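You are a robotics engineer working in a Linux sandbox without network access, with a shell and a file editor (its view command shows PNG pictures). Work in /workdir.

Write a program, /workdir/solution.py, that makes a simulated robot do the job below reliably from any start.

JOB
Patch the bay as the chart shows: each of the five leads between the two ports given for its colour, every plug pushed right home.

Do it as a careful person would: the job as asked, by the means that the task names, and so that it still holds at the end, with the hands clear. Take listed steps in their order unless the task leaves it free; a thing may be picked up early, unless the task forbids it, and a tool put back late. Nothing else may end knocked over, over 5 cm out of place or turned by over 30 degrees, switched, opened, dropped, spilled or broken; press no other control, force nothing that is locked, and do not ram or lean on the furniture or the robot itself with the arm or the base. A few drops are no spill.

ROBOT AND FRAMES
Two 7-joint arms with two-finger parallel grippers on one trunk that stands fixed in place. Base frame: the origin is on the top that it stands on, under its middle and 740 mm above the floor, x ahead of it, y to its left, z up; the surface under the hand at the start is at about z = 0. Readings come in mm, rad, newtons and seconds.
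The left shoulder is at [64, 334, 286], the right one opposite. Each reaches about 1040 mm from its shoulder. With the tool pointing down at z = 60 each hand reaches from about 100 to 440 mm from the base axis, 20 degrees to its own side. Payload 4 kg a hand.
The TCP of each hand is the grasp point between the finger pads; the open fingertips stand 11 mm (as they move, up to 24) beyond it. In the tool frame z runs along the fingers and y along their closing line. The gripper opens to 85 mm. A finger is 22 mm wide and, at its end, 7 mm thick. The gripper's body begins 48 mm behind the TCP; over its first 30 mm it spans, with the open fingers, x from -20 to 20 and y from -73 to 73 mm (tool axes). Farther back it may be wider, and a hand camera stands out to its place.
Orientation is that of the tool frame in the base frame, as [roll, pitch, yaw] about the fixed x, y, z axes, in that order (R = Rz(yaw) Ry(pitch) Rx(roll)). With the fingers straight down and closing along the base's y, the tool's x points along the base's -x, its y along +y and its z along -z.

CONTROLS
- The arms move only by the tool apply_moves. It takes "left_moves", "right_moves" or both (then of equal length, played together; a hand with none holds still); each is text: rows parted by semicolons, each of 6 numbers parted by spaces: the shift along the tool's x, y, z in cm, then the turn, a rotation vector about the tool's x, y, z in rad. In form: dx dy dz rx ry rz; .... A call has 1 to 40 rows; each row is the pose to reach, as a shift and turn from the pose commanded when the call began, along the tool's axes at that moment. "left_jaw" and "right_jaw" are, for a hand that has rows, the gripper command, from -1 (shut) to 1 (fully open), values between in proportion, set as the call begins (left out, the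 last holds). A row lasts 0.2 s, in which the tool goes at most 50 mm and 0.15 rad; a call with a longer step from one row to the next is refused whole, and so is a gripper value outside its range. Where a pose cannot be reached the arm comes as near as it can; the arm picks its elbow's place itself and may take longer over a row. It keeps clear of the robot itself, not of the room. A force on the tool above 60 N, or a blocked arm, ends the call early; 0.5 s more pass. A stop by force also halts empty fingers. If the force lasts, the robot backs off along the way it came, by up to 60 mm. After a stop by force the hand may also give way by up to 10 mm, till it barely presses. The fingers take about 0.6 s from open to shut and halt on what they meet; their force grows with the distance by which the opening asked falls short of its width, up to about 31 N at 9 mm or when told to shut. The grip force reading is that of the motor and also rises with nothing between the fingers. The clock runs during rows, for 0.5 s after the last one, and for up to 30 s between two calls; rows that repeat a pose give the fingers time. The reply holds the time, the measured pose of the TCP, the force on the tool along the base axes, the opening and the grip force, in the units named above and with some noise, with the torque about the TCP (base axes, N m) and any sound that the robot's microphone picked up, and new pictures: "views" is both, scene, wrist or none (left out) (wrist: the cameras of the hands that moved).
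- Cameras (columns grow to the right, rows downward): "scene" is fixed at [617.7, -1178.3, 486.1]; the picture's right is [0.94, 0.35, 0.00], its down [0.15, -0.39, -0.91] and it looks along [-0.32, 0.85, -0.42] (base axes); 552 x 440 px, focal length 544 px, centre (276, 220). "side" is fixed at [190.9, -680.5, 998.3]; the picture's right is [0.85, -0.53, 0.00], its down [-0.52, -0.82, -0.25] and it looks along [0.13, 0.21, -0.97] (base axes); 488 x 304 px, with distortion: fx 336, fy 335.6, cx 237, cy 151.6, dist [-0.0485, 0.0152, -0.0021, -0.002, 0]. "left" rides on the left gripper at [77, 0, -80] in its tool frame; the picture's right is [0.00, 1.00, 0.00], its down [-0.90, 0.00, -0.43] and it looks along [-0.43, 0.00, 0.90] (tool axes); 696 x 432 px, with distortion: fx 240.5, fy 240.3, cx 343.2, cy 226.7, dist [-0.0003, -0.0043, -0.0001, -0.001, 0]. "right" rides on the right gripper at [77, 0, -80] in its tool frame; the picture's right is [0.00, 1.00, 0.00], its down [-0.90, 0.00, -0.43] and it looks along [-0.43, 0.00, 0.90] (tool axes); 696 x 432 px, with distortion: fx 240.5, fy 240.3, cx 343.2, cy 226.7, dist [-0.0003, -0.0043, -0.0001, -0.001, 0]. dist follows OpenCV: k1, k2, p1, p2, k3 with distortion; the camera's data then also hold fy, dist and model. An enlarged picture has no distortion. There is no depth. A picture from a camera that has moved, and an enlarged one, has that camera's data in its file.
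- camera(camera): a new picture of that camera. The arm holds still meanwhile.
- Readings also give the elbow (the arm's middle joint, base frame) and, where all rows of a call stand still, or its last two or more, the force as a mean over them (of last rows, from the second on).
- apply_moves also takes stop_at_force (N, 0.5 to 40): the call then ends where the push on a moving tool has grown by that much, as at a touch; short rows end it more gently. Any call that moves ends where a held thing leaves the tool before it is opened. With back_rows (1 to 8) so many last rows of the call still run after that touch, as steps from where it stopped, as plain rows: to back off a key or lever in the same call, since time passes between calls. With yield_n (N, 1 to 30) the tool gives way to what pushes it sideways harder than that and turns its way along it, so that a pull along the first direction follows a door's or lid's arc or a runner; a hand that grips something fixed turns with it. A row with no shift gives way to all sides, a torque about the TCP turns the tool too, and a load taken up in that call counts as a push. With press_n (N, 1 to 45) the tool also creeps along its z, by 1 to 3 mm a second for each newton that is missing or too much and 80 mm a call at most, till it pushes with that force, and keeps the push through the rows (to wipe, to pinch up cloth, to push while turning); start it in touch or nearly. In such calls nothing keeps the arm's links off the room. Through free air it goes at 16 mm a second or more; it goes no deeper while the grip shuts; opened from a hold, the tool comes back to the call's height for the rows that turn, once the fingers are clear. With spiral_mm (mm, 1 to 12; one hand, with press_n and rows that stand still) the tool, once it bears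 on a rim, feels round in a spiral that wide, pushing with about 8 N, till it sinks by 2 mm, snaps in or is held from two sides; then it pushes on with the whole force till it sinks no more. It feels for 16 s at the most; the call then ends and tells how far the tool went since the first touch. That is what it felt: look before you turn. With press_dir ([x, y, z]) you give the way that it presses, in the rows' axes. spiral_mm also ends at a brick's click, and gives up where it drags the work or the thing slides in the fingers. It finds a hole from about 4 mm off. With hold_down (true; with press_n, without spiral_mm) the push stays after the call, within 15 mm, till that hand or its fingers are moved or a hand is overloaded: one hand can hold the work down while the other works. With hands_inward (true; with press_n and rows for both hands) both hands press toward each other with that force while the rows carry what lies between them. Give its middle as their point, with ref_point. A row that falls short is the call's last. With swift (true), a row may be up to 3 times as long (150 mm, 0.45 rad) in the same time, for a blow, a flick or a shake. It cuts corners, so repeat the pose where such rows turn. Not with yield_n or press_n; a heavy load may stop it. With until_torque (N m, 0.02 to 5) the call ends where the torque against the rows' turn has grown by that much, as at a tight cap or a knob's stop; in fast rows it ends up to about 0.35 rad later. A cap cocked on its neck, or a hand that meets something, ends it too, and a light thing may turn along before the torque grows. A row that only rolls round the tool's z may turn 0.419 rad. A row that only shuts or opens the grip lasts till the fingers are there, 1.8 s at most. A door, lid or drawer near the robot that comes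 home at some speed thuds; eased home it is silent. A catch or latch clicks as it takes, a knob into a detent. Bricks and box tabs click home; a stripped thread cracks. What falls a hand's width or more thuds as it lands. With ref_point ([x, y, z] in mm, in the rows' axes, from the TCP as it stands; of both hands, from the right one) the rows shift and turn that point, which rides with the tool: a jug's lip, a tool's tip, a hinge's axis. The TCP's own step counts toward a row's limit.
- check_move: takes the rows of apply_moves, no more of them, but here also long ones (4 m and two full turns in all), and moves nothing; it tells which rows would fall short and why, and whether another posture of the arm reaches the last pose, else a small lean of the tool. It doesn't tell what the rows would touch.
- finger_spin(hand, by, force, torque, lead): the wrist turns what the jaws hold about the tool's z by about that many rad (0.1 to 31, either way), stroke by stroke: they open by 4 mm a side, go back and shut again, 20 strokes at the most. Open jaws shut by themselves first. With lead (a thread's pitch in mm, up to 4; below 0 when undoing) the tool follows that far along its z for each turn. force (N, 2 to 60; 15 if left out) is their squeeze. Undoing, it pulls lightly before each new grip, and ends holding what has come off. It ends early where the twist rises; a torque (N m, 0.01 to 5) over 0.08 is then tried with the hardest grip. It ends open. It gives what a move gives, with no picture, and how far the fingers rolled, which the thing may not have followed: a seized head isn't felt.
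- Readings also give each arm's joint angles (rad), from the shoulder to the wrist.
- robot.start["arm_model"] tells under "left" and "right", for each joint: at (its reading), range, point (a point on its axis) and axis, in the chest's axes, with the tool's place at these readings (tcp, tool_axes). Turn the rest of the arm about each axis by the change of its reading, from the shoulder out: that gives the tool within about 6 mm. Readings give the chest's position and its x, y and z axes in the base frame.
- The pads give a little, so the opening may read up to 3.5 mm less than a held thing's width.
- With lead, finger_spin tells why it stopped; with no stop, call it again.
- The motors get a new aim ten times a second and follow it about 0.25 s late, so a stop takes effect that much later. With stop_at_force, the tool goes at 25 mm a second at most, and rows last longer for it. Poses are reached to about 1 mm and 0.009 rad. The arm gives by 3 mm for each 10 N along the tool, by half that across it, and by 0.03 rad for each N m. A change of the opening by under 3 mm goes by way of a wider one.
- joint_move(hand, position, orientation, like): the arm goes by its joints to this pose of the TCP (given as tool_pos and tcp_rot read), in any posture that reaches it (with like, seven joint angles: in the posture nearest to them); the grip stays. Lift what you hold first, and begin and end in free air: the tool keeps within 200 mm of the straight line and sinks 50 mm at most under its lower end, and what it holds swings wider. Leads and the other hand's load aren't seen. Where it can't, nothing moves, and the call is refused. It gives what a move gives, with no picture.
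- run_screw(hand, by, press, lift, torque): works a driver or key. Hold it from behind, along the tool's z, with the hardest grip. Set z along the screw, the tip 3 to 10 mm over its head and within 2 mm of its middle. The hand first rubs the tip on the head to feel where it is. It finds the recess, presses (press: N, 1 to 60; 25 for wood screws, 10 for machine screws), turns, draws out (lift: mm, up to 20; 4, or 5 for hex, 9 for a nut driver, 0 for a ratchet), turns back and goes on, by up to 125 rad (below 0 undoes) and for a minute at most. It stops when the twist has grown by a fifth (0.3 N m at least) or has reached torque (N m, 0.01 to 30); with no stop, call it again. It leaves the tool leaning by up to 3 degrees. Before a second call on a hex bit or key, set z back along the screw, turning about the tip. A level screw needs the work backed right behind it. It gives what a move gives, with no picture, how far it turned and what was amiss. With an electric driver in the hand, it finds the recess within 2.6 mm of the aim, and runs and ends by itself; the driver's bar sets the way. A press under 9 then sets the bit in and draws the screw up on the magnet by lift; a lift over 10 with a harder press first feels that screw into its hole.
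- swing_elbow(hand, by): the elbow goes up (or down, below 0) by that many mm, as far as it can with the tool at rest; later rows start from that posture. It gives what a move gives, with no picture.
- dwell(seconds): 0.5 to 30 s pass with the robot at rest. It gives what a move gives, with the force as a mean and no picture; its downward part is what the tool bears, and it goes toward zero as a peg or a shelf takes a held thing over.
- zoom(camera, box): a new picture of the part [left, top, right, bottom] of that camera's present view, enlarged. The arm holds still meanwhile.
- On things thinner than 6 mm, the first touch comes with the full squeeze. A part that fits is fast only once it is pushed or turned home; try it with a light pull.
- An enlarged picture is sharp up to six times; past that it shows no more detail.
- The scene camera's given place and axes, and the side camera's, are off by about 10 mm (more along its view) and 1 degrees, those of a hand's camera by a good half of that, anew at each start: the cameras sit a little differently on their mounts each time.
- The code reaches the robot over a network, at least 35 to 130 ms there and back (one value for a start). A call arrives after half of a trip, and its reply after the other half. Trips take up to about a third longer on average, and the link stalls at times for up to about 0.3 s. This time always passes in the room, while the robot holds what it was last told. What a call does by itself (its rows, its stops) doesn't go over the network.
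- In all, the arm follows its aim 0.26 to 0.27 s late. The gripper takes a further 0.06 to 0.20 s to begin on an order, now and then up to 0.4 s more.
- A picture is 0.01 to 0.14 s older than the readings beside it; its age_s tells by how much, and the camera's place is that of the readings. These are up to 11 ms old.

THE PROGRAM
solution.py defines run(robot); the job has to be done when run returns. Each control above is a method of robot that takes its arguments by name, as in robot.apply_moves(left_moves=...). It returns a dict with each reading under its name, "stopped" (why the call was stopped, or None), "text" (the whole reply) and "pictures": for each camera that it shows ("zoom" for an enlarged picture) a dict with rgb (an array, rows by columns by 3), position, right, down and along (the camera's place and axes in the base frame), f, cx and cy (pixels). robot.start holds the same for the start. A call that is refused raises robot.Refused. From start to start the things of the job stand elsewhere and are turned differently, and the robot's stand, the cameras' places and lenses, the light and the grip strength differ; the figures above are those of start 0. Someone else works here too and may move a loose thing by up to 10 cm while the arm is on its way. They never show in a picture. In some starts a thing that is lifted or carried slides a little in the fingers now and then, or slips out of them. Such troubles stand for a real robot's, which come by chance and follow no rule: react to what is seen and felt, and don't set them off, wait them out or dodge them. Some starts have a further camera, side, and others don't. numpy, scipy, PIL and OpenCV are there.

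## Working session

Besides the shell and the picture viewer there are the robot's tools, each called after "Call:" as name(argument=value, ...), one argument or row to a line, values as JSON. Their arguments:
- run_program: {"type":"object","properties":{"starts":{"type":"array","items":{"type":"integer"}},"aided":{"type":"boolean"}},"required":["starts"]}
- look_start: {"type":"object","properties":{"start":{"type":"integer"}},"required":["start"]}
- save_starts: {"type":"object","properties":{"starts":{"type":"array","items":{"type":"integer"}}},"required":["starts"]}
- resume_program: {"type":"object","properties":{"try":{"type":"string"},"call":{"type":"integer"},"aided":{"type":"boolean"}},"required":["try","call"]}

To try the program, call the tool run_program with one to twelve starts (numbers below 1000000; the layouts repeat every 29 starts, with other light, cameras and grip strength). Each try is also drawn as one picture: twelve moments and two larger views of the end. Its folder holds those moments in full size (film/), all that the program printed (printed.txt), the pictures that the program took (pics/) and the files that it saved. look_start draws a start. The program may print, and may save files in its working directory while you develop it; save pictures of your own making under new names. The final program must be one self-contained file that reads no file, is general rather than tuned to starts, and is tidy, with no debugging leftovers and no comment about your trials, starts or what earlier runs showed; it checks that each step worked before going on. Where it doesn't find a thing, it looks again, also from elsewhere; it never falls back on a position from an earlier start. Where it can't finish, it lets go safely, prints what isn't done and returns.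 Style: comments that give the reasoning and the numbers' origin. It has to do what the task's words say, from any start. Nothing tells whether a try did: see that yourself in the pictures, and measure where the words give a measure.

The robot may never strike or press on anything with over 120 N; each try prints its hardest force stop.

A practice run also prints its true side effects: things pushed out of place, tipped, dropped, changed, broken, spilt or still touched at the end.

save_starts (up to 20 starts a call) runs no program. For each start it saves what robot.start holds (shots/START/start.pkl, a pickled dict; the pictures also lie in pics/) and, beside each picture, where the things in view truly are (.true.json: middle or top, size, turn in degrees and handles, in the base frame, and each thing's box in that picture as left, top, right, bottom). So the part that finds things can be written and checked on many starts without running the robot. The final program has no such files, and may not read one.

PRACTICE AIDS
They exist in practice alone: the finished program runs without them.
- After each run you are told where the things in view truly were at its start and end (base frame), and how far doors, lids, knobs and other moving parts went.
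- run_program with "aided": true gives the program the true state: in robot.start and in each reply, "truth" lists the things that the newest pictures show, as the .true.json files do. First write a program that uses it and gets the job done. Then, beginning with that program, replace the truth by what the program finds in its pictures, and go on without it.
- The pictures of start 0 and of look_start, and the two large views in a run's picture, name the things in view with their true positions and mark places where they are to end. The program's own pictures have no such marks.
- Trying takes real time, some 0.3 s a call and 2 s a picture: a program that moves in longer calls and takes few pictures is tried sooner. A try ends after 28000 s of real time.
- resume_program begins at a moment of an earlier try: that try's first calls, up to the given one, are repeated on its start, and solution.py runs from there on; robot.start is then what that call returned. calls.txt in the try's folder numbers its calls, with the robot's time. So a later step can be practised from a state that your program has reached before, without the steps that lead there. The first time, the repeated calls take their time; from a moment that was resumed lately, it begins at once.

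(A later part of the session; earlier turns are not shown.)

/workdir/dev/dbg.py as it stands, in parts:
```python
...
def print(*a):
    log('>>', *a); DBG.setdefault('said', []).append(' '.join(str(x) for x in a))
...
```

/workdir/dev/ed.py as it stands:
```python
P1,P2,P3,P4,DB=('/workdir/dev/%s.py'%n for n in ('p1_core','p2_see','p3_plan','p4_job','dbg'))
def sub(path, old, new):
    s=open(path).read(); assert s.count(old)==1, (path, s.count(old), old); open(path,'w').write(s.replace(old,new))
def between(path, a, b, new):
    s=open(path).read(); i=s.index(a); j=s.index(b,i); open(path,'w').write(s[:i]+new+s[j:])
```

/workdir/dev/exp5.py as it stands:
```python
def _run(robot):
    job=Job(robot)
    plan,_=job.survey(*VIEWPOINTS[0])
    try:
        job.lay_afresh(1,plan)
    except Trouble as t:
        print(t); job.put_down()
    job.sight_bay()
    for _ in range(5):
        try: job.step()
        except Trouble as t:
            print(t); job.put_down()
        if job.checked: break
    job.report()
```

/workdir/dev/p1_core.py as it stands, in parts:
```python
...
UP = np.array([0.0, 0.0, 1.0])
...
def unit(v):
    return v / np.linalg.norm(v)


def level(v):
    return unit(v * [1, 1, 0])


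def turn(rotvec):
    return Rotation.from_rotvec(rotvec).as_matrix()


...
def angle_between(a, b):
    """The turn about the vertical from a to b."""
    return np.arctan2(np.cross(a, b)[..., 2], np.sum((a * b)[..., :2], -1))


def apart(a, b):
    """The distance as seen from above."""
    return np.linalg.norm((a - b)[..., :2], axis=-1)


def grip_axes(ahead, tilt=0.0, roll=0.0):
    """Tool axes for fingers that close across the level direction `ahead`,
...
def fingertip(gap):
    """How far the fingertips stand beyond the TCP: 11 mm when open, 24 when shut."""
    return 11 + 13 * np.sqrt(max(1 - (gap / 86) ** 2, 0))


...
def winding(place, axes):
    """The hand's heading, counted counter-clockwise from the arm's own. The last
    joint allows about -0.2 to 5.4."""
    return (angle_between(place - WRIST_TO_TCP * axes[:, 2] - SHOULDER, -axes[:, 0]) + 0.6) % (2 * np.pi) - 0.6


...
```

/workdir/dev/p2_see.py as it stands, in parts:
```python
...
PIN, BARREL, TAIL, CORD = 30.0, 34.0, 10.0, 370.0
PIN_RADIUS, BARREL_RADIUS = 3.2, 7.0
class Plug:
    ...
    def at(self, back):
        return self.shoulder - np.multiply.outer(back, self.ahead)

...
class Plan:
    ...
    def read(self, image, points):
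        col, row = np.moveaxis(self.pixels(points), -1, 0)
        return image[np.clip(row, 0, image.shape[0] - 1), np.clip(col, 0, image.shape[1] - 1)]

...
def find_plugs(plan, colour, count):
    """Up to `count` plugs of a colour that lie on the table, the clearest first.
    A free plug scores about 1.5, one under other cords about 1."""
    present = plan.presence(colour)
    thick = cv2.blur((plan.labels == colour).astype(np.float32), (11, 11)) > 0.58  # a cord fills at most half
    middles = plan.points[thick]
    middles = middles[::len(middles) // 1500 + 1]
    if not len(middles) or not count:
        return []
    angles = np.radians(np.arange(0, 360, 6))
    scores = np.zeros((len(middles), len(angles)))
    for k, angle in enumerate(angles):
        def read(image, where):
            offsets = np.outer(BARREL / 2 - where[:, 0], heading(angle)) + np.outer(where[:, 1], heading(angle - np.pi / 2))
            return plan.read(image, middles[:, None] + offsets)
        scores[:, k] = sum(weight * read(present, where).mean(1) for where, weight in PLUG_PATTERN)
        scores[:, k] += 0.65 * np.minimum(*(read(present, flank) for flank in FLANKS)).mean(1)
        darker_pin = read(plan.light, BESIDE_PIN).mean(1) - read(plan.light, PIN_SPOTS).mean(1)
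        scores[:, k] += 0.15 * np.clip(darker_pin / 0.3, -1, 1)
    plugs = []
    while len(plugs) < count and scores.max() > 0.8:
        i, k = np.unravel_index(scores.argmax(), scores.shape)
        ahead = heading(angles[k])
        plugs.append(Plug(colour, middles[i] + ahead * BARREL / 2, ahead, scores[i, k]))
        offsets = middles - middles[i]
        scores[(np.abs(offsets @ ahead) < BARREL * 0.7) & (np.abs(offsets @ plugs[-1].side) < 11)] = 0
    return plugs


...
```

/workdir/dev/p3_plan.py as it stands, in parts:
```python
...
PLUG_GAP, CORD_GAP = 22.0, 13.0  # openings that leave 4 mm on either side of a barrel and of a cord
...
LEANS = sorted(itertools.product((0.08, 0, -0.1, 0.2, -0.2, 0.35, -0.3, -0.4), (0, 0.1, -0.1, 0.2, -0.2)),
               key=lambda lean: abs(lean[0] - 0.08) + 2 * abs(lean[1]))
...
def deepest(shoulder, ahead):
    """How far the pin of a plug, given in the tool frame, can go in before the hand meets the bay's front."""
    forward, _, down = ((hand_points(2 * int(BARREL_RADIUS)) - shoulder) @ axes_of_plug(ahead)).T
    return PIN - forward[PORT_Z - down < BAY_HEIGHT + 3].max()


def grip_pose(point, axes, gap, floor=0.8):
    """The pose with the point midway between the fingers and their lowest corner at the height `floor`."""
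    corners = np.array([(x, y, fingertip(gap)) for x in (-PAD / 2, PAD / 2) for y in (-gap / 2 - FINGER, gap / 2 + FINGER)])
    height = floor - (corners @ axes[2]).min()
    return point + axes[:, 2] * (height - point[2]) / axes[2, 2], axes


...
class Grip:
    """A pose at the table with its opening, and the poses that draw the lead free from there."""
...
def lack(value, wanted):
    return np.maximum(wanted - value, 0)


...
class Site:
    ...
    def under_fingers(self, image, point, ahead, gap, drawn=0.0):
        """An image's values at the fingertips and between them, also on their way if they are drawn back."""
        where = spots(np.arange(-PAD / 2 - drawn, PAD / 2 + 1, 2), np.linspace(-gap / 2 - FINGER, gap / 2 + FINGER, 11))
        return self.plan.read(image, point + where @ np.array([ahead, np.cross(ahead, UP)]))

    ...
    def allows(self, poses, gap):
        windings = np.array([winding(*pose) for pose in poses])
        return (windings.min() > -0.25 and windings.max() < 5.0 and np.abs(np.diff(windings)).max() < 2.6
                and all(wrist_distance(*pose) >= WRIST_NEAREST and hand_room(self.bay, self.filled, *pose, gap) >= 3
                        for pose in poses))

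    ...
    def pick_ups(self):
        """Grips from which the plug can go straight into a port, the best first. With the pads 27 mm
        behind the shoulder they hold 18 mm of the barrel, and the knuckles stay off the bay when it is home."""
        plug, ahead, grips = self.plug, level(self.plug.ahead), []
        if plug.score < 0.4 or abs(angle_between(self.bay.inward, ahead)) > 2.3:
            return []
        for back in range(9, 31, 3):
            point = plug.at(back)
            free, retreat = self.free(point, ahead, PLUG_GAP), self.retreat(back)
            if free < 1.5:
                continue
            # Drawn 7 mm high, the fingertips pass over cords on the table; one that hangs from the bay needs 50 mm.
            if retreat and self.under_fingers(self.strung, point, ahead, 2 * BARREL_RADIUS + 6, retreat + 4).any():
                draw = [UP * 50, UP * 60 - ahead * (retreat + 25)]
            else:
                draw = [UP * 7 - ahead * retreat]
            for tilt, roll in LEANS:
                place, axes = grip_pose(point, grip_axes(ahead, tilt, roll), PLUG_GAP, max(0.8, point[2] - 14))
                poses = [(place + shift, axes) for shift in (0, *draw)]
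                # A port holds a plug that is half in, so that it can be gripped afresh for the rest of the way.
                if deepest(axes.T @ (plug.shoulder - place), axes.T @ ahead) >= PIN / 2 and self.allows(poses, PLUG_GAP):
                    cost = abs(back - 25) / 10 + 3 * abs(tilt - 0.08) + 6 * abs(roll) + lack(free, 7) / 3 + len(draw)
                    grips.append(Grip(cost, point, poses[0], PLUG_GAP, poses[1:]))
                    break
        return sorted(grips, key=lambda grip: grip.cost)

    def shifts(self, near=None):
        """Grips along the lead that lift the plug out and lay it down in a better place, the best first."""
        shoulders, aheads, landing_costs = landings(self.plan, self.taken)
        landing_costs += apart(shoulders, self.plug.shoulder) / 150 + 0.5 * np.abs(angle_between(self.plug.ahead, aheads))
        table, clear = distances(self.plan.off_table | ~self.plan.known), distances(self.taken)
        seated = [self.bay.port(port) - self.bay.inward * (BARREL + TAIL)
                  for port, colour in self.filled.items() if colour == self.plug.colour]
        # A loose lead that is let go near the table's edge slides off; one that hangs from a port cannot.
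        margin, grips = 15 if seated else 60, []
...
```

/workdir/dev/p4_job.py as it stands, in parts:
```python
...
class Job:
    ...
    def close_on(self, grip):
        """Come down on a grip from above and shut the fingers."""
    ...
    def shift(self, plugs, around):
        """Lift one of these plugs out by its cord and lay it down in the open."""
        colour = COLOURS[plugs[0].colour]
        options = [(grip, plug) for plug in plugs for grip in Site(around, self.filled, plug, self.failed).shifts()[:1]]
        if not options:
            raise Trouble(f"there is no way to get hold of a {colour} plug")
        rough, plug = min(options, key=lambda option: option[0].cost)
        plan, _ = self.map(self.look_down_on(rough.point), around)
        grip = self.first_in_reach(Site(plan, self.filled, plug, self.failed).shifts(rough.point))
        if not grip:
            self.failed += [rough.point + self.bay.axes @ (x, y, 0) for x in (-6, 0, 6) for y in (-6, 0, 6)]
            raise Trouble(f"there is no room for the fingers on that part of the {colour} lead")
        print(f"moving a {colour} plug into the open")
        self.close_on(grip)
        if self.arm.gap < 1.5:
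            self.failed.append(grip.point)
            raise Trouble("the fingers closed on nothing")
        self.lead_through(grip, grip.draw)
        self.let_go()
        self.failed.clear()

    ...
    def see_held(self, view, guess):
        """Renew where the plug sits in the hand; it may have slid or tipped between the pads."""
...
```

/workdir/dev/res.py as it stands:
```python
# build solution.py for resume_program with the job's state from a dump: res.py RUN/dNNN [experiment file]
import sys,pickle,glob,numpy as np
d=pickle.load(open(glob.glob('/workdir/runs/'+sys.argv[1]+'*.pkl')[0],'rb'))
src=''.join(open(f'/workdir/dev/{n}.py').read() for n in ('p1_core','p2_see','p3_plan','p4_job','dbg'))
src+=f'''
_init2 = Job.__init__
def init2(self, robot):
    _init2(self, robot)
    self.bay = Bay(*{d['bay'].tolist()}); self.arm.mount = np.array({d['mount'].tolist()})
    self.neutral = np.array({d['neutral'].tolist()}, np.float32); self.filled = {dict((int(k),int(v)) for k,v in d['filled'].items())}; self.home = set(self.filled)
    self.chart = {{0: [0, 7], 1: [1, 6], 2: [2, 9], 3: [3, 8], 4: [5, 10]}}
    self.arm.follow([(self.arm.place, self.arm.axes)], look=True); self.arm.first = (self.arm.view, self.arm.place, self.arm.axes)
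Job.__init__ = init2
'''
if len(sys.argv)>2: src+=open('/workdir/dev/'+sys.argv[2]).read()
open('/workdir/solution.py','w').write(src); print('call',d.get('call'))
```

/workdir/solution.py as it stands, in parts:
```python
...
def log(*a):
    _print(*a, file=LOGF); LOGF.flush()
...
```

View /workdir/pics/a.png

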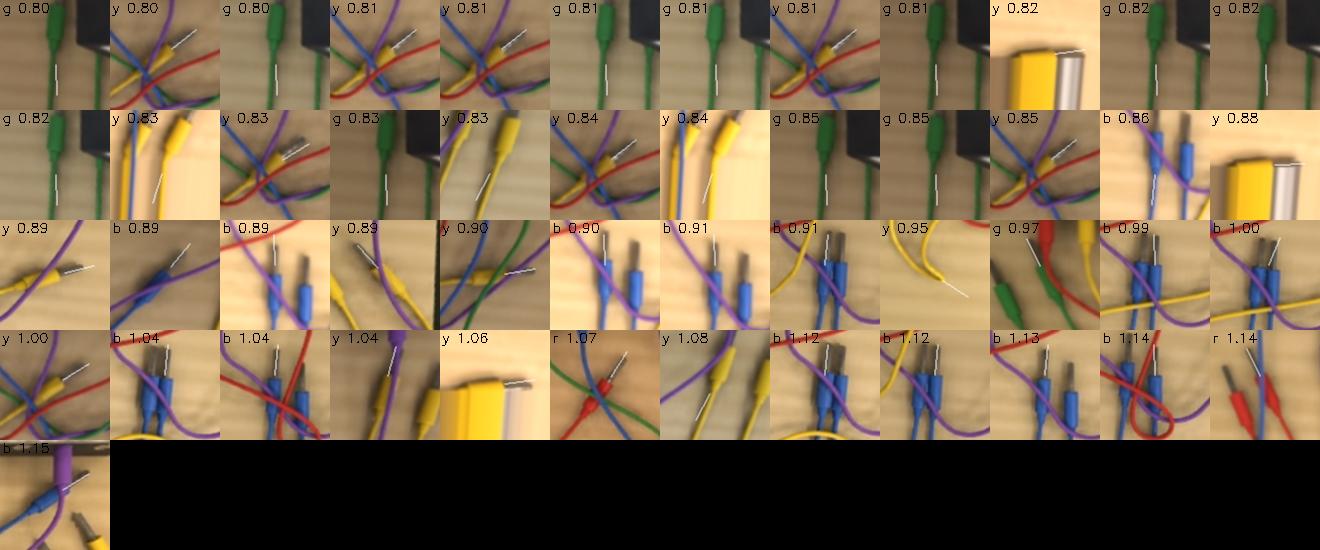

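```bash
cd /workdir; cat > /tmp/e1.py <<'EOF'
exec(open('/workdir/dev/ed.py').read())
sub(P2,'''        scores[(np.abs(offsets @ ahead) < BARREL * 0.7) & (np.abs(offsets @ plugs[-1].side) < 11)] = 0
''','''        scores[(np.abs(offsets @ ahead + 20) < 44) & (np.abs(offsets @ plugs[-1].side) < 11)] = 0  # barrel and tail
''')
EOF
python /tmp/e1.py; python dev/res.py 011_start97/d029 exp5.py
```

```text
call None
```

Call:
resume_program(
  try="011_start97",
  call=169,
)

```text
start 97: the program ran to its end; ended at 815 s after 125 calls; force stops 0; side effects: none; picture: runs/015_start97/film.png
truly, at the start (base frame, mm): red patch lead middle [195.0, -448.0, 6.0]; red plug middle [227.0, -332.0, 7.0], turned 170.0 degrees; red plug middle [270.0, -343.0, 7.0], turned 143.0 degrees; yellow patch lead middle [414.0, -601.0, 3.0]; yellow plug middle [516.0, -521.0, 7.0], turned -62.0 degrees; yellow plug middle [537.0, -562.0, 7.0], turned -62.0 degrees; green patch lead middle [156.0, -178.0, 3.0]; green plug middle [238.0, -79.0, 7.0], turned -50.0 degrees; green plug middle [268.0, -114.0, 7.0], turned -50.0 degrees; blue patch lead middle [327.0, -566.0, 3.0]; blue plug middle [388.0, -452.0, 7.0], turned -38.0 degrees; blue plug middle [424.0, -480.0, 7.0], turned -38.0 degrees; purple patch lead middle [251.0, -504.0, 3.0]; purple plug middle [332.0, -404.0, 7.0], turned -45.0 degrees; purple plug middle [357.0, -433.0, 7.0], turned -48.0 degrees; patch chart middle [588.0, -123.0, 166.0], turned -45.0 degrees
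truly, at the end (base frame, mm): red patch lead middle [306.0, -354.0, 29.0]; red plug middle [279.0, -193.0, 40.0], turned -45.0 degrees; red plug middle [470.0, -384.0, 40.0], turned 134.0 degrees; yellow patch lead middle [294.0, -370.0, 21.0]; yellow plug middle [305.0, -219.0, 40.0], turned -45.0 degrees; yellow plug middle [444.0, -358.0, 40.0], turned -45.0 degrees; green patch lead middle [263.0, -416.0, 11.0]; green plug middle [331.0, -245.0, 40.0], turned -45.0 degrees; green plug middle [349.0, -590.0, 7.0], turned -148.0 degrees; blue patch lead middle [353.0, -427.0, 22.0]; blue plug middle [357.0, -272.0, 40.0], turned -44.0 degrees; blue plug middle [496.0, -411.0, 40.0], turned -45.0 degrees; purple patch lead middle [386.0, -455.0, 25.0]; purple plug middle [409.0, -324.0, 40.0], turned -45.0 degrees; purple plug middle [548.0, -463.0, 40.0], turned -46.0 degrees; patch bay middle [470.0, -297.0, 44.0], turned -45.0 degrees
laying yellow lead out afresh | moving a green plug | moving a green plug | moving a green plug | not done: green plug is not home in port 10
```

```bash
cd /workdir; grep -v '^   ' runs/015_start97/log.txt | cut -c1-200; ls runs/015_start97/*.jpg
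```

```text
MAP 1 survey yellow [ 141.3 -126.9    7. ] hd -58 pitch 0.00 sc 1.50; green [-319.   56.    7.] hd -4 pitch 0.00 sc 1.50
>> laying the yellow lead out afresh
FAR [  84. -235.    0.] cost 2.8
INSPECT 2 yellow [-172.9    1.1   39.9] hd 0 pitch 0.00 sc 0.97 dx -0.4
HELD 2 [-28.    0.1  17.6] pitch -0.038 yaw 0.008 sc 0.88 tip [-173.   -11.    43.7]
AIM bay shift [-0.4  1.2  0. ] nuts [[-173.0, 41.0, 89.0]]
PRESSED 2 8.0 tip [ 0.2 18.3  0.6] room 39 -
PRESSED 2 14.0 tip [-0.6 33.6 -1. ] room 39 SNAP
SIGHT [ 431.4 -335.9  -45. ]
MAP 3 survey yellow [  62.8 -220.3    7. ] hd -81 pitch 0.00 sc 1.49; green [-318.1   51.     7. ] hd -3 pitch 0.00 sc 1.50
CHOOSE yellow ['yellow [  62.8 -220.3    7. ] hd -81 pitch 0.00 sc 1.49'] 0
MAP 4 look 
EXAMINE yellow [  63.7 -221.7    7.2] hd -85 pitch 0.00 sc 0.93 path 232
GRIP [  39.8 -223.8    7.1] hd -85 tilt 0.08 roll 0.00 gap 22.0 cost 1.1 draw [[38.0, -224.0, 32.0]]
HELD 5 [-24.6   0.1  18.9] pitch -0.031 yaw -0.001 sc 0.83 tip [  94.  -219.2   10.4]
HELD 6 [-24.8  -0.   19.6] pitch -0.028 yaw -0.006 sc 0.87 tip [ 25.  -12.3  38.2]
AIM bay shift [-0.1 -0.3  0. ] nuts [[24.0, 40.0, 96.0]]
PRESSED 7 8.0 tip [ 0.6 18.   1. ] room 36 -
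PRESSED 7 14.0 tip [ 0.5 30.6  0.5] room 36 SNAP
>> yellow plug put into port 7
MAP 7 survey green [-317.1   52.     7. ] hd -3 pitch 0.00 sc 1.50
MAP 8 survey green [-318.1   53.     7. ] hd -3 pitch 0.00 sc 1.49
MAP 9 survey green [-318.1   51.     7. ] hd -3 pitch 0.00 sc 1.43; green [-272.1   47.     7. ] hd -3 pitch 0.00 sc 1.36
CHOOSE green ['green [-318.1   51.     7. ] hd -3 pitch 0.00 sc 1.43', 'green [-272.1   47.     7. ] hd -3 pitch 0.00 sc 1.36'] 0
MAP 10 look 
EXAMINE green [-271.7   48.3    6.7] hd -5 pitch 0.00 sc 0.92 path 232
GRIP none
MAP 11 look 
EXAMINE green [-317.8   52.1    6.8] hd -5 pitch 0.00 sc 0.92 path 232
GRIP [-319.9   28.2    6.7] hd -5 tilt 0.08 roll 0.10 gap 22.0 cost 1.7 draw [[-318.0, 26.0, 34.0]]
FAR [ 132. -223.    0.] cost 2.3
LIFT
HELD 12 [-25.2   0.3  20.7] pitch -0.036 yaw 0.005 sc 0.87 tip [-315.7   82.7    9.8]
HELD 13 [-25.1   0.2  20.4] pitch -0.022 yaw 0.001 sc 0.84 tip [-138.1  -10.5   41.3]
AIM bay shift [0.1 0.2 0. ] nuts [[-135.0, 40.0, 92.0]]
PRESSED 3 8.0 tip [-0.2 18.5  0.5] room 36 -
PRESSED 3 14.0 tip [-0.1 31.1 -1.5] room 36 SNAP
>> green plug put into port 3
MAP 14 survey green [ 139.  -221.9    7. ] hd -93 pitch 0.00 sc 1.49
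CHOOSE green ['green [ 139.  -221.9    7. ] hd -93 pitch 0.00 sc 1.49'] 0
MAP 15 look 
EXAMINE green [ 138.9 -223.1    6.9] hd -95 pitch 0.00 sc 0.93 path 232
GRIP none
MAP 16 look 
GRIP [  91.1 -219.     7. ] hd 82 tilt 0.08 roll 0.00 gap 22.0 cost 0.9 draw [[77.0, -217.0, 88.0], [108.0, -234.0, 98.0], [95.0, -239.0, 35.0]]
>> moving a green plug into the open
MAP 17 survey green [ 139.8 -236.7    7. ] hd -99 pitch 0.00 sc 1.45
CHOOSE green ['green [ 139.8 -236.7    7. ] hd -99 pitch 0.00 sc 1.45'] 1
MAP 18 look 
EXAMINE green [ 139.4 -238.1    6.7] hd -102 pitch 0.00 sc 0.93 path 232
GRIP none
MAP 19 look 
GRIP [ 116.1 -232.9    7. ] hd 79 tilt 0.08 roll -0.00 gap 22.0 cost 0.5 draw [[104.0, -230.0, 80.0], [124.0, -240.0, 84.0], [117.0, -242.0, 29.0]]
>> moving a green plug into the open
MAP 20 survey green [ 135.4 -244.4    7. ] hd -105 pitch 0.00 sc 1.38
CHOOSE green ['green [ 135.4 -244.4    7. ] hd -105 pitch 0.00 sc 1.38'] 2
MAP 21 look 
EXAMINE green [ 135.5 -244.     6.8] hd -103 pitch 0.00 sc 0.95 path 232
GRIP none
MAP 22 look 
GRIP [ 119.8 -240.7    7. ] hd 75 tilt 0.08 roll -0.00 gap 22.0 cost 0.4 draw [[108.0, -238.0, 80.0], [129.0, -250.0, 84.0], [124.0, -251.0, 29.0]]
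>> moving a green plug into the open
>> not done: the green plug is not home in port 10
runs/015_start97/s001.jpg
runs/015_start97/s003.jpg
runs/015_start97/s004.jpg
runs/015_start97/s007.jpg
runs/015_start97/s008.jpg
runs/015_start97/s009.jpg
runs/015_start97/s011.jpg
runs/015_start97/s014.jpg
runs/015_start97/s016.jpg
runs/015_start97/s017.jpg
runs/015_start97/s019.jpg
runs/015_start97/s020.jpg
runs/015_start97/s022.jpg
```

View /workdir/runs/015_start97/film.png

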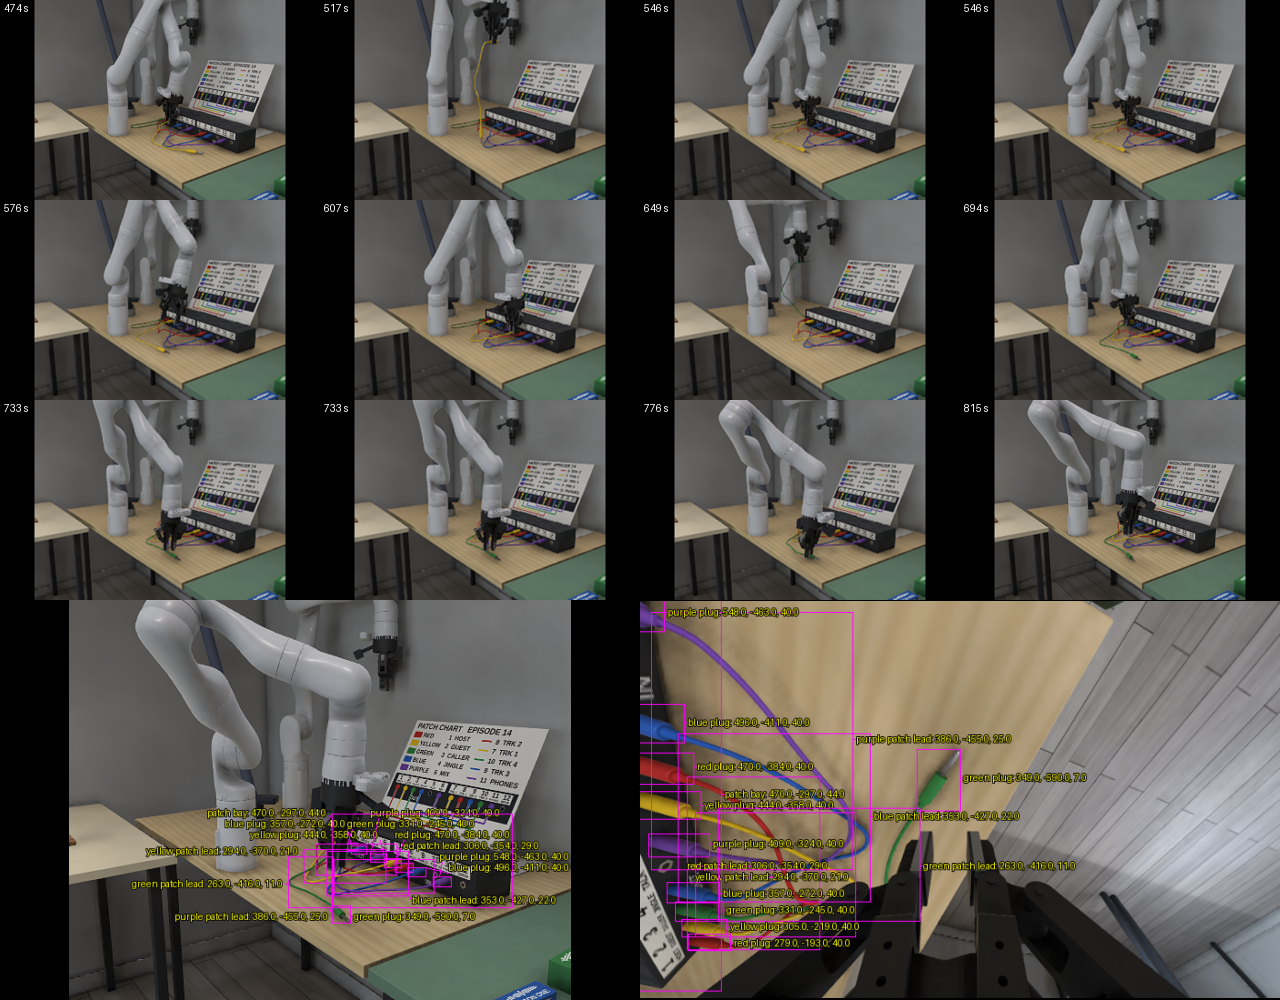

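```bash
cd /workdir; grep -n -A14 'EXAMINE green \[ 138.9' runs/015_start97/log.txt | cut -c1-200; grep -B1 -A8 'GRIP \[  39.8' runs/015_start97/log.txt | cut -c1-200; python - <<'EOF'
import pickle,glob
d=pickle.load(open(glob.glob('/workdir/shots/*/start.pkl')[0],'rb'))
for j in d['arm_model']['right']['joints'] if 'joints' in d['arm_model']['right'] else [d['arm_model']['right']]: print(j)
EOF
```

```text
97:EXAMINE green [ 138.9 -223.1    6.9] hd -95 pitch 0.00 sc 0.93 path 232
98-   out of reach [ 113.6 -220.8   25.2] wind -0.20 wrist 356
99-   out of reach [ 110.6 -220.5   25.2] wind -0.21 wrist 353
100-   out of reach [ 116.6 -221.1   25.2] wind -0.20 wrist 359
101-   out of reach [ 107.6 -220.3   25.2] wind -0.21 wrist 350
102-   out of reach [ 119.6 -221.3   25.2] wind -0.20 wrist 361
103-   out of reach [ 122.5 -221.6   25.2] wind -0.20 wrist 364
104-GRIP none
105-   725s look_down_on/hover at [ 123.6 -171.   125. ] F [-0.1 -0.1 -1. ] gap 85.2 j7 -2.45  
106-MAP 16 look 
107-   out of reach [ 121.5 -221.    25.2] wind -0.16 wrist 363
108-   out of reach [ 113.6 -220.5   25.2] wind -0.19 wrist 356
109-   out of reach [ 105.6 -220.1   25.2] wind -0.19 wrist 348
110-   out of reach [  97.6 -219.1   25.2] wind -0.23 wrist 340
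111-GRIP [  91.1 -219.     7. ] hd 82 tilt 0.08 roll 0.00 gap 22.0 cost 0.9 draw [[77.0, -217.0, 88.0], [108.0, -234.0, 98.0], [95.0, -239.0, 35.0]]
EXAMINE yellow [  63.7 -221.7    7.2] hd -85 pitch 0.00 sc 0.93 path 232
GRIP [  39.8 -223.8    7.1] hd -85 tilt 0.08 roll 0.00 gap 22.0 cost 1.1 draw [[38.0, -224.0, 32.0]]
   580s close_on/hover at [  39.6 -223.2  123.7] F [-0.4  0.1 -0.1] gap 22.7 j7 -2.92  
   584s pick_up/close_on at [  38.9 -223.2   43.8] F [ 0.1 -0.9 -0.1] gap 22.7 j7 -2.66  
   586s pick_up/close_on at [  37.7 -224.    24.9] F [0.1 0.3 0.8] gap 22.7 j7 -2.62 row 2 : asked 
   587s pick_up/close_on at [  38.2 -223.8   25.4] F [-0.4 -0.4  0.4] gap 14.4 j7 -2.62  
HELD 5 [-24.6   0.1  18.9] pitch -0.031 yaw -0.001 sc 0.83 tip [  94.  -219.2   10.4]
   599s carry/lead_through at [ 24.9 -67.7  57.1] F [-1.1  0.3 -0.7] gap 14.4 j7 -2.04  
HELD 6 [-24.8  -0.   19.6] pitch -0.028 yaw -0.006 sc 0.87 tip [ 25.  -12.3  38.2]
   600s aim/aim at [ 24.7 -57.7  59.4] F [0.6 0.1 0.6] gap 14.4 j7 -2.08  
{'at': [0.50039, 0.2913, 1.14651, 1.52646, -0.26564, 1.494, -2.49111], 'range': [[-3.05433, 3.05433], [-2.19911, 2.19911], [-3.05433, 3.05433], [0.03491, 2.53073], [-3.05433, 3.05433], [-2.04204, 2.04204], [-3.05433, 3.05433]], 'point': [[60.0, -330.0, -128.3], [62.6, -334.7, 0.0], [118.7, -311.3, 201.6], [175.3, -277.3, 401.4], [344.3, -398.2, 384.0], [428.5, -462.0, 376.0], [428.8, -462.0, 208.5]], 'axis': [[0.0, 0.0, 1.0], [-0.4798, 0.8774, 0.0], [-0.252, -0.1378, -0.9579], [0.5684, 0.78, -0.2618], [-0.7936, 0.6037, 0.0756], [0.6054, 0.7959, 0.0], [-0.0009, 0.0007, 1.0]], 'slides': [False, False, False, False, False, False, False], 'tcp': [428.9, -462.1, 66.5], 'tool_axes': [[-1.0, -0.0002, -0.0008], [-0.0002, 1.0, -0.0007], [0.0009, -0.0007, -1.0]]}
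```

```bash
cd /workdir; cat > /tmp/e1.py <<'EOF'
exec(open('/workdir/dev/ed.py').read())
between(P3,'        plug, ahead, grips = self.plug, level(self.plug.ahead), []\n','    def shifts(','''        plug, grips = self.plug, []
        if plug.score < 0.4 or abs(angle_between(self.bay.inward, plug.ahead)) > 2.3:
            return []
        # Where the last joint does not turn far enough, the fingers come down askew and turn the plug as they shut.
        skew = min(lack(winding(plug.shoulder, grip_axes(level(plug.ahead))), 0.1), 0.55)
        ahead, gap = turn(UP * skew) @ level(plug.ahead), PLUG_GAP + 28 * skew
        for back in range(9, 31, 3):
            point = plug.at(back)
            free, retreat = self.free(point, ahead, gap), self.retreat(back)
            if free < 1.5:
                continue
            # Drawn 7 mm high, the fingertips pass over cords on the table; one that hangs from the bay needs 50 mm.
            if retreat and self.under_fingers(self.strung, point, ahead, 2 * BARREL_RADIUS + 6, retreat + 4).any():
                draw = [UP * 50, UP * 60 - ahead * (retreat + 25)]
            else:
                draw = [UP * 7 - ahead * retreat]
            for tilt, roll in LEANS:
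                place, axes = grip_pose(point, grip_axes(ahead, tilt, roll), gap, max(0.8, point[2] - 14))
                poses = [(place + shift, axes) for shift in (0, *draw)]
                # A port holds a plug that is half in, so that it can be gripped afresh for the rest of the way.
                if deepest(axes.T @ (point + ahead * back - place), axes.T @ ahead) >= PIN / 2 and self.allows(poses, gap):
                    cost = abs(back - 25) / 10 + 3 * abs(tilt - 0.08) + 6 * abs(roll) + lack(free, 7) / 3 + len(draw)
                    grips.append(Grip(cost, point, poses[0], gap, poses[1:]))
                    break
        return sorted(grips, key=lambda grip: grip.cost)

''')
sub(P3,'''    corners = np.array([(x, y, fingertip(gap)) for x''','''    corners = np.array([(x, y, fingertip(min(gap, PLUG_GAP))) for x''')
sub(P4,'''        self.close_on(grip)
        try:
            self.see_held(''','''        self.close_on(grip)
        ahead = unit(np.cross(arm.axes[:, 1], UP))
        plug = Plug(plug.colour, grip.point + ahead * apart(plug.shoulder, grip.point), ahead)
        try:
            self.see_held(''')
sub(P3,"windings.min() > -0.25","windings.min() > -0.15")
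EOF
python /tmp/e1.py; grep -n 'def grip_pose' -A7 dev/p3_plan.py; python -c "
import numpy as np
f=lambda gap: 11 + 13 * np.sqrt(max(1 - (gap / 86) ** 2, 0))
print([round(f(g),2) for g in (0,13,14,22,30,37)])"
```

```text
51:def grip_pose(point, axes, gap, floor=0.8):
52-    """The pose with the point midway between the fingers and their lowest corner at the height `floor`."""
53-    corners = np.array([(x, y, fingertip(min(gap, PLUG_GAP))) for x in (-PAD / 2, PAD / 2) for y in (-gap / 2 - FINGER, gap / 2 + FINGER)])
54-    height = floor - (corners @ axes[2]).min()
55-    return point + axes[:, 2] * (height - point[2]) / axes[2, 2], axes
56-
57-
58-def arch(ports):
[np.float64(24.0), np.float64(23.85), np.float64(23.83), np.float64(23.57), np.float64(23.18), np.float64(22.74)]
```

```bash
cd /workdir; sed -i 's/fingertip(min(gap, PLUG_GAP))/fingertip(gap)/' dev/p3_plan.py; python dev/res.py 015_start97/d014
```

```text
call 65
```

Call:
resume_program(
  try="015_start97",
  call=234,
)

```text
start 97: the program ran to its end; ended at 1118 s after 257 calls; force stops 0; side effects: none; picture: runs/016_start97/film.png
truly, at the start (base frame, mm): red patch lead middle [195.0, -448.0, 6.0]; red plug middle [227.0, -332.0, 7.0], turned 170.0 degrees; red plug middle [270.0, -343.0, 7.0], turned 143.0 degrees; yellow patch lead middle [414.0, -601.0, 3.0]; yellow plug middle [516.0, -521.0, 7.0], turned -62.0 degrees; yellow plug middle [537.0, -562.0, 7.0], turned -62.0 degrees; green patch lead middle [156.0, -178.0, 3.0]; green plug middle [238.0, -79.0, 7.0], turned -50.0 degrees; green plug middle [268.0, -114.0, 7.0], turned -50.0 degrees; blue patch lead middle [327.0, -566.0, 3.0]; blue plug middle [388.0, -452.0, 7.0], turned -38.0 degrees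; blue plug middle [424.0, -480.0, 7.0], turned -38.0 degrees; purple patch lead middle [251.0, -504.0, 3.0]; purple plug middle [332.0, -404.0, 7.0], turned -45.0 degrees; purple plug middle [357.0, -433.0, 7.0], turned -48.0 degrees; patch chart middle [588.0, -123.0, 166.0], turned -45.0 degrees
truly, at the end (base frame, mm): red patch lead middle [307.0, -356.0, 24.0]; red plug middle [277.0, -195.0, 40.0], turned -45.0 degrees; red plug middle [470.0, -385.0, 40.0], turned 135.0 degrees; yellow patch lead middle [294.0, -372.0, 21.0]; yellow plug middle [304.0, -221.0, 40.0], turned -44.0 degrees; yellow plug middle [444.0, -359.0, 40.0], turned -45.0 degrees; green patch lead middle [353.0, -414.0, 34.0]; green plug middle [329.0, -248.0, 40.0], turned -44.0 degrees; green plug middle [522.0, -437.0, 40.0], turned -45.0 degrees; blue patch lead middle [353.0, -428.0, 22.0]; blue plug middle [356.0, -273.0, 40.0], turned -44.0 degrees; blue plug middle [496.0, -411.0, 40.0], turned -45.0 degrees; purple patch lead middle [386.0, -457.0, 25.0]; purple plug middle [409.0, -325.0, 40.0], turned -45.0 degrees; purple plug middle [548.0, -464.0, 40.0], turned -45.0 degrees; patch bay middle [470.0, -298.0, 44.0], turned -45.0 degrees
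ll short of a pose | arm fell short of a pose | arm fell short of a pose | arm fell short of a pose | arm fell short of a pose | arm fell short of a pose | arm fell short of a pose | arm fell short of a pose | arm fell short of a pose | arm fell short of a pose | arm fell short of a pose | arm fell short of a pose | arm fell short of a pose | arm fell short of a pose | arm fell short of a pose | arm fell short of a pose | arm fell short of a pose | arm fell short of a pose | arm fell short of a pose | arm fell short of a pose | arm fell short of a pose | arm fell short of a pose | arm fell short of a pose
```

```bash
cd /workdir; sed -n 1,90p runs/016_start97/log.txt | cut -c1-210
```

```text
   711s init2 at [-34.3 -30.5 270. ] F [0.  0.1 0.2] gap 22.1 j7 -2.66  
   712s look_from/hover at [-39.7 -30.8 270. ] F [ 0.3 -0.6  0. ] gap 22.1 j7 -2.67  
MAP 1 survey green [ 124.  -224.9    7. ] hd -93 pitch 0.00 sc 1.50
CHOOSE green ['green [ 124.  -224.9    7. ] hd -93 pitch 0.00 sc 1.50'] 0
   714s look_down_on/hover at [  95.4 -175.6  124.4] F [0.3 0.6 0.4] gap 85.0 j7 -2.49  
MAP 2 look 
EXAMINE green [ 124.1 -225.9    6.9] hd -95 pitch 0.00 sc 0.93 path 232
GRIP [ 100.2 -223.8    6.9] hd -79 tilt 0.08 roll 0.00 gap 29.52507590341046 cost 1.1 draw [[99.0, -224.0, 32.0]]
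   718s close_on/hover at [  98.6 -222.8  127.1] F [-0.1  0.4  0. ] gap 29.5 j7 -3.08  
   722s pick_up/close_on at [  98.8 -224.6   43.9] F [-0.1 -0.4  0.4] gap 29.5 j7 -3.07  
   724s pick_up/close_on at [  98.6 -224.8   24.5] F [-0.6 -0.2  0.8] gap 29.5 j7 -3.07 row 2 : asked 
   726s pick_up/close_on at [  99.  -224.2   25.2] F [0.3 0.3 2. ] gap 14.2 j7 -3.07  
HELD 3 [-23.8   0.7  19.6] pitch -0.033 yaw 0.004 sc 0.81 tip [ 153.1 -213.2    8.8]
   737s carry/lead_through at [134.3 -63.4  54.6] F [-0.6 -0.2  0.4] gap 14.2 j7 -2.38  
HELD 4 [-24.    0.   20.2] pitch -0.032 yaw -0.001 sc 0.89 tip [134.9  -9.2  34.2]
   739s aim/aim at [135.9 -57.4  59.4] F [ 0.2  0.4 -0.4] gap 14.2 j7 -2.34  
AIM bay shift [ 0.6 -0.8  0. ] nuts [[136.0, 39.0, 95.0]]
   742s plug_in/press at [136.  -36.1  60.3] F [-0. -1.  0.] gap 14.2 j7 -2.38 row 3 : it sank and bears again, or is held from two sides 
PRESSED 10 8.0 tip [ 0.2 18.5  0.9] room 35 -
   744s plug_in/set_gap at [136.  -36.1  60.3] F [-0.7  0.8  0.3] gap 19.9 j7 -2.38  
   746s plug_in/set_gap at [136.  -36.1  60.2] F [ 0.1  0.3 -0.7] gap 14.0 j7 -2.38  
   750s push_home/press at [135.8 -22.8  61.2] F [ 0.1 -0.8 -0.1] gap 14.0 j7 -2.43 row 3 : it sank and bears again, or is held from two sides heard: snap
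PRESSED 10 14.0 tip [ 0.1 31.2  0. ] room 35 SNAP
   752s let_go/set_gap at [135.8 -22.8  61.2] F [-0.4 -0.9  0.2] gap 20.7 j7 -2.43  
   755s let_go/rise at [136.1 -24.6 126.6] F [-0.9 -0.1  0. ] gap 20.7 j7 -2.42  
>> green plug put into port 10
   757s look_from/hover at [ -1.4 -58.8 158.3] F [-0.2  0.2  0.7] gap 84.9 j7 -2.17  
SIGHT [ 430.9 -337.2  -44.7]
   758s look_down_on/hover at [-137.3   -6.1  130.3] F [-0.5  0.4  0. ] gap 85.4 j7 -3.06  
   759s look_down_on/hover at [-137.9   -5.7  130.5] F [-0.2  0.6 -0.6] gap 84.8 j7 -3.06  
>> the arm fell short of a pose
   761s look_from/hover at [ -1.7 -60.6 159.4] F [0.2 0.2 0.8] gap 84.8 j7 -2.03  
SIGHT [ 430.9 -337.2  -44.7]
   763s look_down_on/hover at [-138.    -8.1  129.1] F [ 0.5  0.2 -0.1] gap 84.8 j7 -3.07  
   764s look_down_on/hover at [-139.6   -7.   129.1] F [-0.1  0.  -0.3] gap 84.8 j7 -3.08  
>> the arm fell short of a pose
   766s look_from/hover at [  0.8 -60.5 159.9] F [-0.5 -0.5  0. ] gap 84.8 j7 -2.04  
SIGHT [ 430.8 -337.2  -44.6]
   768s look_down_on/hover at [-138.6   -5.5  129.9] F [ 0.3 -0.6 -0.3] gap 84.8 j7 -3.06  
   769s look_down_on/hover at [-140.4   -5.   130.2] F [-0.4 -0.1 -0.7] gap 84.8 j7 -3.06  
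>> the arm fell short of a pose
   770s look_from/hover at [  2.3 -59.5 159.2] F [-0.2  0.1  0.2] gap 84.8 j7 -2.02  
SIGHT [ 430.9 -337.3  -44.7]
   772s look_down_on/hover at [-136.3   -5.5  130.2] F [ 0.3  0.4 -0.4] gap 84.8 j7 -3.06  
   773s look_down_on/hover at [-137.9   -5.9  130. ] F [-0.6  0.3  0.1] gap 84.8 j7 -3.06  
>> the arm fell short of a pose
   775s look_from/hover at [ -0.1 -59.5 160.5] F [-0.  -0.3  1. ] gap 84.8 j7 -2.02  
SIGHT [ 431.1 -337.   -44.7]
   777s look_down_on/hover at [-138.2   -8.2  129.1] F [ 0.3 -0.1  0.6] gap 84.8 j7 -3.06  
   778s look_down_on/hover at [-138.9   -7.9  129.2] F [-0.2 -1.2  0. ] gap 84.8 j7 -3.06  
>> the arm fell short of a pose
   780s look_from/hover at [  1.5 -59.4 159.9] F [-0.3 -0.3 -0.4] gap 84.8 j7 -2.02  
SIGHT [ 430.9 -337.3  -44.7]
   782s look_down_on/hover at [-138.5   -5.9  128.8] F [-0.8 -0.6  0.2] gap 84.8 j7 -3.08  
   782s look_down_on/hover at [-139.1   -5.2  128.6] F [0.  0.6 0.2] gap 84.8 j7 -3.08  
>> the arm fell short of a pose
   784s look_from/hover at [  3.4 -62.1 158.7] F [-0.2 -0.2  0.8] gap 84.8 j7 -2.04  
SIGHT [ 431.  -337.   -44.7]
   786s look_down_on/hover at [-139.7   -6.1  128.2] F [ 0.6  0.5 -0.1] gap 84.8 j7 -3.07  
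   787s look_down_on/hover at [-140.1   -5.4  128.3] F [ 0.5  0.1 -0.2] gap 84.8 j7 -3.06  
>> the arm fell short of a pose
   789s look_from/hover at [  1.7 -60.9 161.5] F [ 0.4  0.4 -0.7] gap 84.8 j7 -2.04  
SIGHT [ 431.1 -337.   -44.7]
   791s look_down_on/hover at [-136.8   -6.   127.9] F [-0.2  0.2  0.2] gap 84.8 j7 -3.06  
   792s look_down_on/hover at [-138.3   -6.5  127.7] F [-0.1  0.  -0.4] gap 84.8 j7 -3.06  
>> the arm fell short of a pose
   794s look_from/hover at [  0.7 -58.4 158.4] F [ 1.1 -0.   1.5] gap 84.8 j7 -2.04  
SIGHT [ 431.1 -337.3  -44.7]
   795s look_down_on/hover at [-136.6   -5.5  130.6] F [ 0.1 -0.4 -0.2] gap 84.8 j7 -3.06  
   796s look_down_on/hover at [-137.8   -5.1  130.4] F [ 0.4  1.  -1.2] gap 84.8 j7 -3.06  
>> the arm fell short of a pose
   798s look_from/hover at [ -1.2 -59.5 158.7] F [-0.3 -0.7 -0.7] gap 84.8 j7 -2.03  
SIGHT [ 431.  -337.2  -44.6]
   800s look_down_on/hover at [-138.8   -6.3  130.2] F [0.1 0.4 0.4] gap 84.8 j7 -3.07  
   801s look_down_on/hover at [-139.8   -6.2  130.6] F [0.7 0.8 0.2] gap 85.2 j7 -3.06  
>> the arm fell short of a pose
   803s look_from/hover at [  0.  -59.9 159.8] F [ 0.1  0.4 -0.9] gap 84.5 j7 -2.03  
SIGHT [ 430.6 -337.   -44.7]
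   805s look_down_on/hover at [-137.3   -6.9  129.7] F [ 0.3 -0.   0.2] gap 84.5 j7 -3.06  
   806s look_down_on/hover at [-138.6   -7.1  129.6] F [ 0.   0.3 -0.9] gap 84.5 j7 -3.06  
>> the arm fell short of a pose
   807s look_from/hover at [  2.4 -59.5 159.5] F [-0.  -0.1 -0.3] gap 84.5 j7 -2.04  
SIGHT [ 431.  -337.2  -44.7]
   809s look_down_on/hover at [-140.9   -8.7  129. ] F [ 0.8 -0.8  0.6] gap 84.5 j7 -3.06  
   810s look_down_on/hover at [-141.7   -8.   128.8] F [-0.1 -0.2  0.1] gap 84.5 j7 -3.06  
>> the arm fell short of a pose
   812s look_from/hover at [  2.5 -57.3 161.3] F [-0.4 -0.3 -1.1] gap 84.5 j7 -2.03  
SIGHT [ 430.8 -337.2  -44.7]
   814s look_down_on/hover at [-139.5   -7.   131.2] F [-0.3  0.6 -0.3] gap 84.5 j7 -3.05  
   814s look_down_on/hover at [-140.4   -6.9  131.1] F [ 0.1 -0.  -0.5] gap 84.5 j7 -3.05  
```

```bash
cd /workdir; python - <<'EOF'
import re,glob
for f in sorted(glob.glob('runs/01[0-6]*/log.txt')):
    out=[]
    for l in open(f):
        m=re.search(r'look_from/hover at \[(.*?)\].*j7 (\S+)',l)
        if m:
            p=[float(x) for x in m.group(1).split()]
            if abs(p[2]-270)<8 and -50<p[0]<10: out.append(m.group(2))
    print(f[5:17],' '.join(out))
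EOF
head -5 runs/016_start97/calls.txt; tail -3 runs/016_start97/calls.txt | cut -c1-600; grep -n 'lead_through' runs/015_start97/log.txt | cut -c1-170
```

```text
010_start59/ -2.03 -2.05 -2.06 -2.12 -2.27 -2.19 -2.13 -2.14 -2.18 -2.22 -2.39 -2.44 -2.36 -2.44 -2.43 -2.39 -2.32 -2.35
010_start60/ -2.32 -2.31 -2.31 -2.36 -2.38 -2.38 -2.37 -2.32 -2.29 -2.38 -2.40 -2.43 -2.42 -2.42 -2.31 -2.31
010_start67/ -2.29 -2.26 -2.25 -2.25 -2.27 -2.17 -2.20 -2.16 -2.14 -2.13 -2.12
010_start68/ -2.31 -2.32 -2.26 -2.22 -2.21 -2.18 -2.25 -2.43 -2.42 -2.42 -2.40 -2.41 -2.42 -2.37 -2.26 -2.40 -2.35 -2.51 -2.54 -2.57 -2.62 -2.65 -2.71 -2.53 -2.51 -2.48 -2.49 -2.47 -2.47 -2.47 -2.48 -2.47 -2.47 -2.48 -2.48 -2.47 -2.49 -2.48 -2.48 -2.49 -2.48 -2.48 -2.49 -2.48 -2.48 -2.58 -2.62 -2.69 -2.52 -2.60 -2.52 -2.51 -2.50 -2.52 -2.50 -2.49 -2.48 -2.48 -2.49 -2.49 -2.48 -2.48 -2.48 -2.47 -2.48 -2.48 -2.48 -2.48 -2.49 -2.48 -2.48
010_start70/ -2.17 -2.18 -2.19 -2.14 -2.08 -2.07 -2.08 -2.08 -2.07 -2.12 -2.14 -2.00 -2.03 -2.04 -2.01 -2.05 -2.09 -2.10
010_start80/ -2.15 -2.13 -2.14 -2.18 -2.16 -2.15 -2.15 -2.13 -2.12 -2.10 -2.06
010_start83/ -2.24 -2.22 -2.18 -2.12 -2.09 -2.13 -2.17 -2.24 -2.25 -2.25 -2.15 -2.15 -2.11 -2.11 -2.11 -2.11 -2.11 -2.11 -2.10 -2.11 -2.09 -2.09 3.06 2.99 2.97 2.99 2.98 2.98 2.98 2.98 2.99 2.97 2.98 2.99 2.96 2.95 2.96 2.96 2.96 2.96 2.97 2.97 2.95 2.95 2.96 2.96 2.96 2.96 2.95 2.97 2.96 2.96 2.96 2.96 2.96 2.96 2.96 2.96 2.96 2.96 2.96 2.96 2.96 2.96 2.96 2.96 2.95 2.95 2.96 2.95 2.94
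010_start86/ -1.84 -1.89 -1.91 -1.95 -1.98 -2.02 -2.00 -1.97 -2.26 -2.25 -2.19
011_start112 -2.09 -2.11 -2.12 -2.11 -2.13 -2.16 -2.14 -2.23 -2.18 -2.16 -2.17 -2.18 -2.10 -2.12 -2.23 -2.33
011_start89/ -2.17 -2.21 -2.19 -2.34 -2.35 -2.30 -2.30 -2.32 -2.35 -2.38 -2.42 -2.41 -2.50 -2.55
011_start97/ -2.31 -2.31 -2.27 -2.16 -2.22 -2.26 -2.27 -2.36 -2.44 -2.43 -2.51
011_start99/ -2.04 -2.06 -2.13 -2.14 -2.15 -2.09 -2.15 -2.11 -2.10 -2.09 -2.12 -2.21 -2.23 -2.00 -2.40 -2.34 -2.43
012_start97/ -2.40
013_start97/ -2.35 -2.52 -2.81 -2.77
014_start97/ 
015_start97/ -2.35 -2.57 -2.52 -2.67 -2.74
016_start97/ -2.67
1 3.1 s apply_moves
2 5.5 s apply_moves
3 7.4 s apply_moves
4 10.0 s apply_moves
5 10.1 s zoom
489 1116.2 s apply_moves
490 1117.0 s apply_moves
491 1118.2 s apply_moves
13:   516s carry/lead_through at [  -1.  -136.2  449.4] F [-0.3  0.3  0.6] gap 14.3 j7 -1.73  
14:   541s carry/lead_through at [-168.2  -70.3   57.1] F [-0.4 -0.3 -1. ] gap 14.3 j7 -2.18  
40:   599s carry/lead_through at [ 24.9 -67.7  57.1] F [-1.1  0.3 -0.7] gap 14.4 j7 -2.04  
75:   649s carry/lead_through at [-316.7   27.7  347.9] F [ 0.   0.3 -0.8] gap 13.9 j7 -2.66  
76:   665s carry/lead_through at [-48.4 -83.7 449.7] F [-0.  -0.1 -1.3] gap 13.9 j7 -2.07  
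77:   678s carry/lead_through at [  99.2 -148.1  361.6] F [ 0.2  0.9 -0.7] gap 13.9 j7 -1.92  
78:   694s carry/lead_through at [-135.1  -66.3   60.1] F [ 0.4  0.4 -0.7] gap 13.9 j7 -2.57  
117:   744s shift/lead_through at [  95.6 -236.    34.1] F [-0.3  0.1 -0.7] gap 8.0 j7 -0.63  
143:   776s shift/lead_through at [ 116.9 -241.5   29.6] F [ 0.4 -0.2  0.5] gap 14.1 j7 -0.67  
168:   809s shift/lead_through at [ 124.1 -250.4   28.1] F [ 0.7  0.7 -0.8] gap 14.0 j7 -0.70  
```

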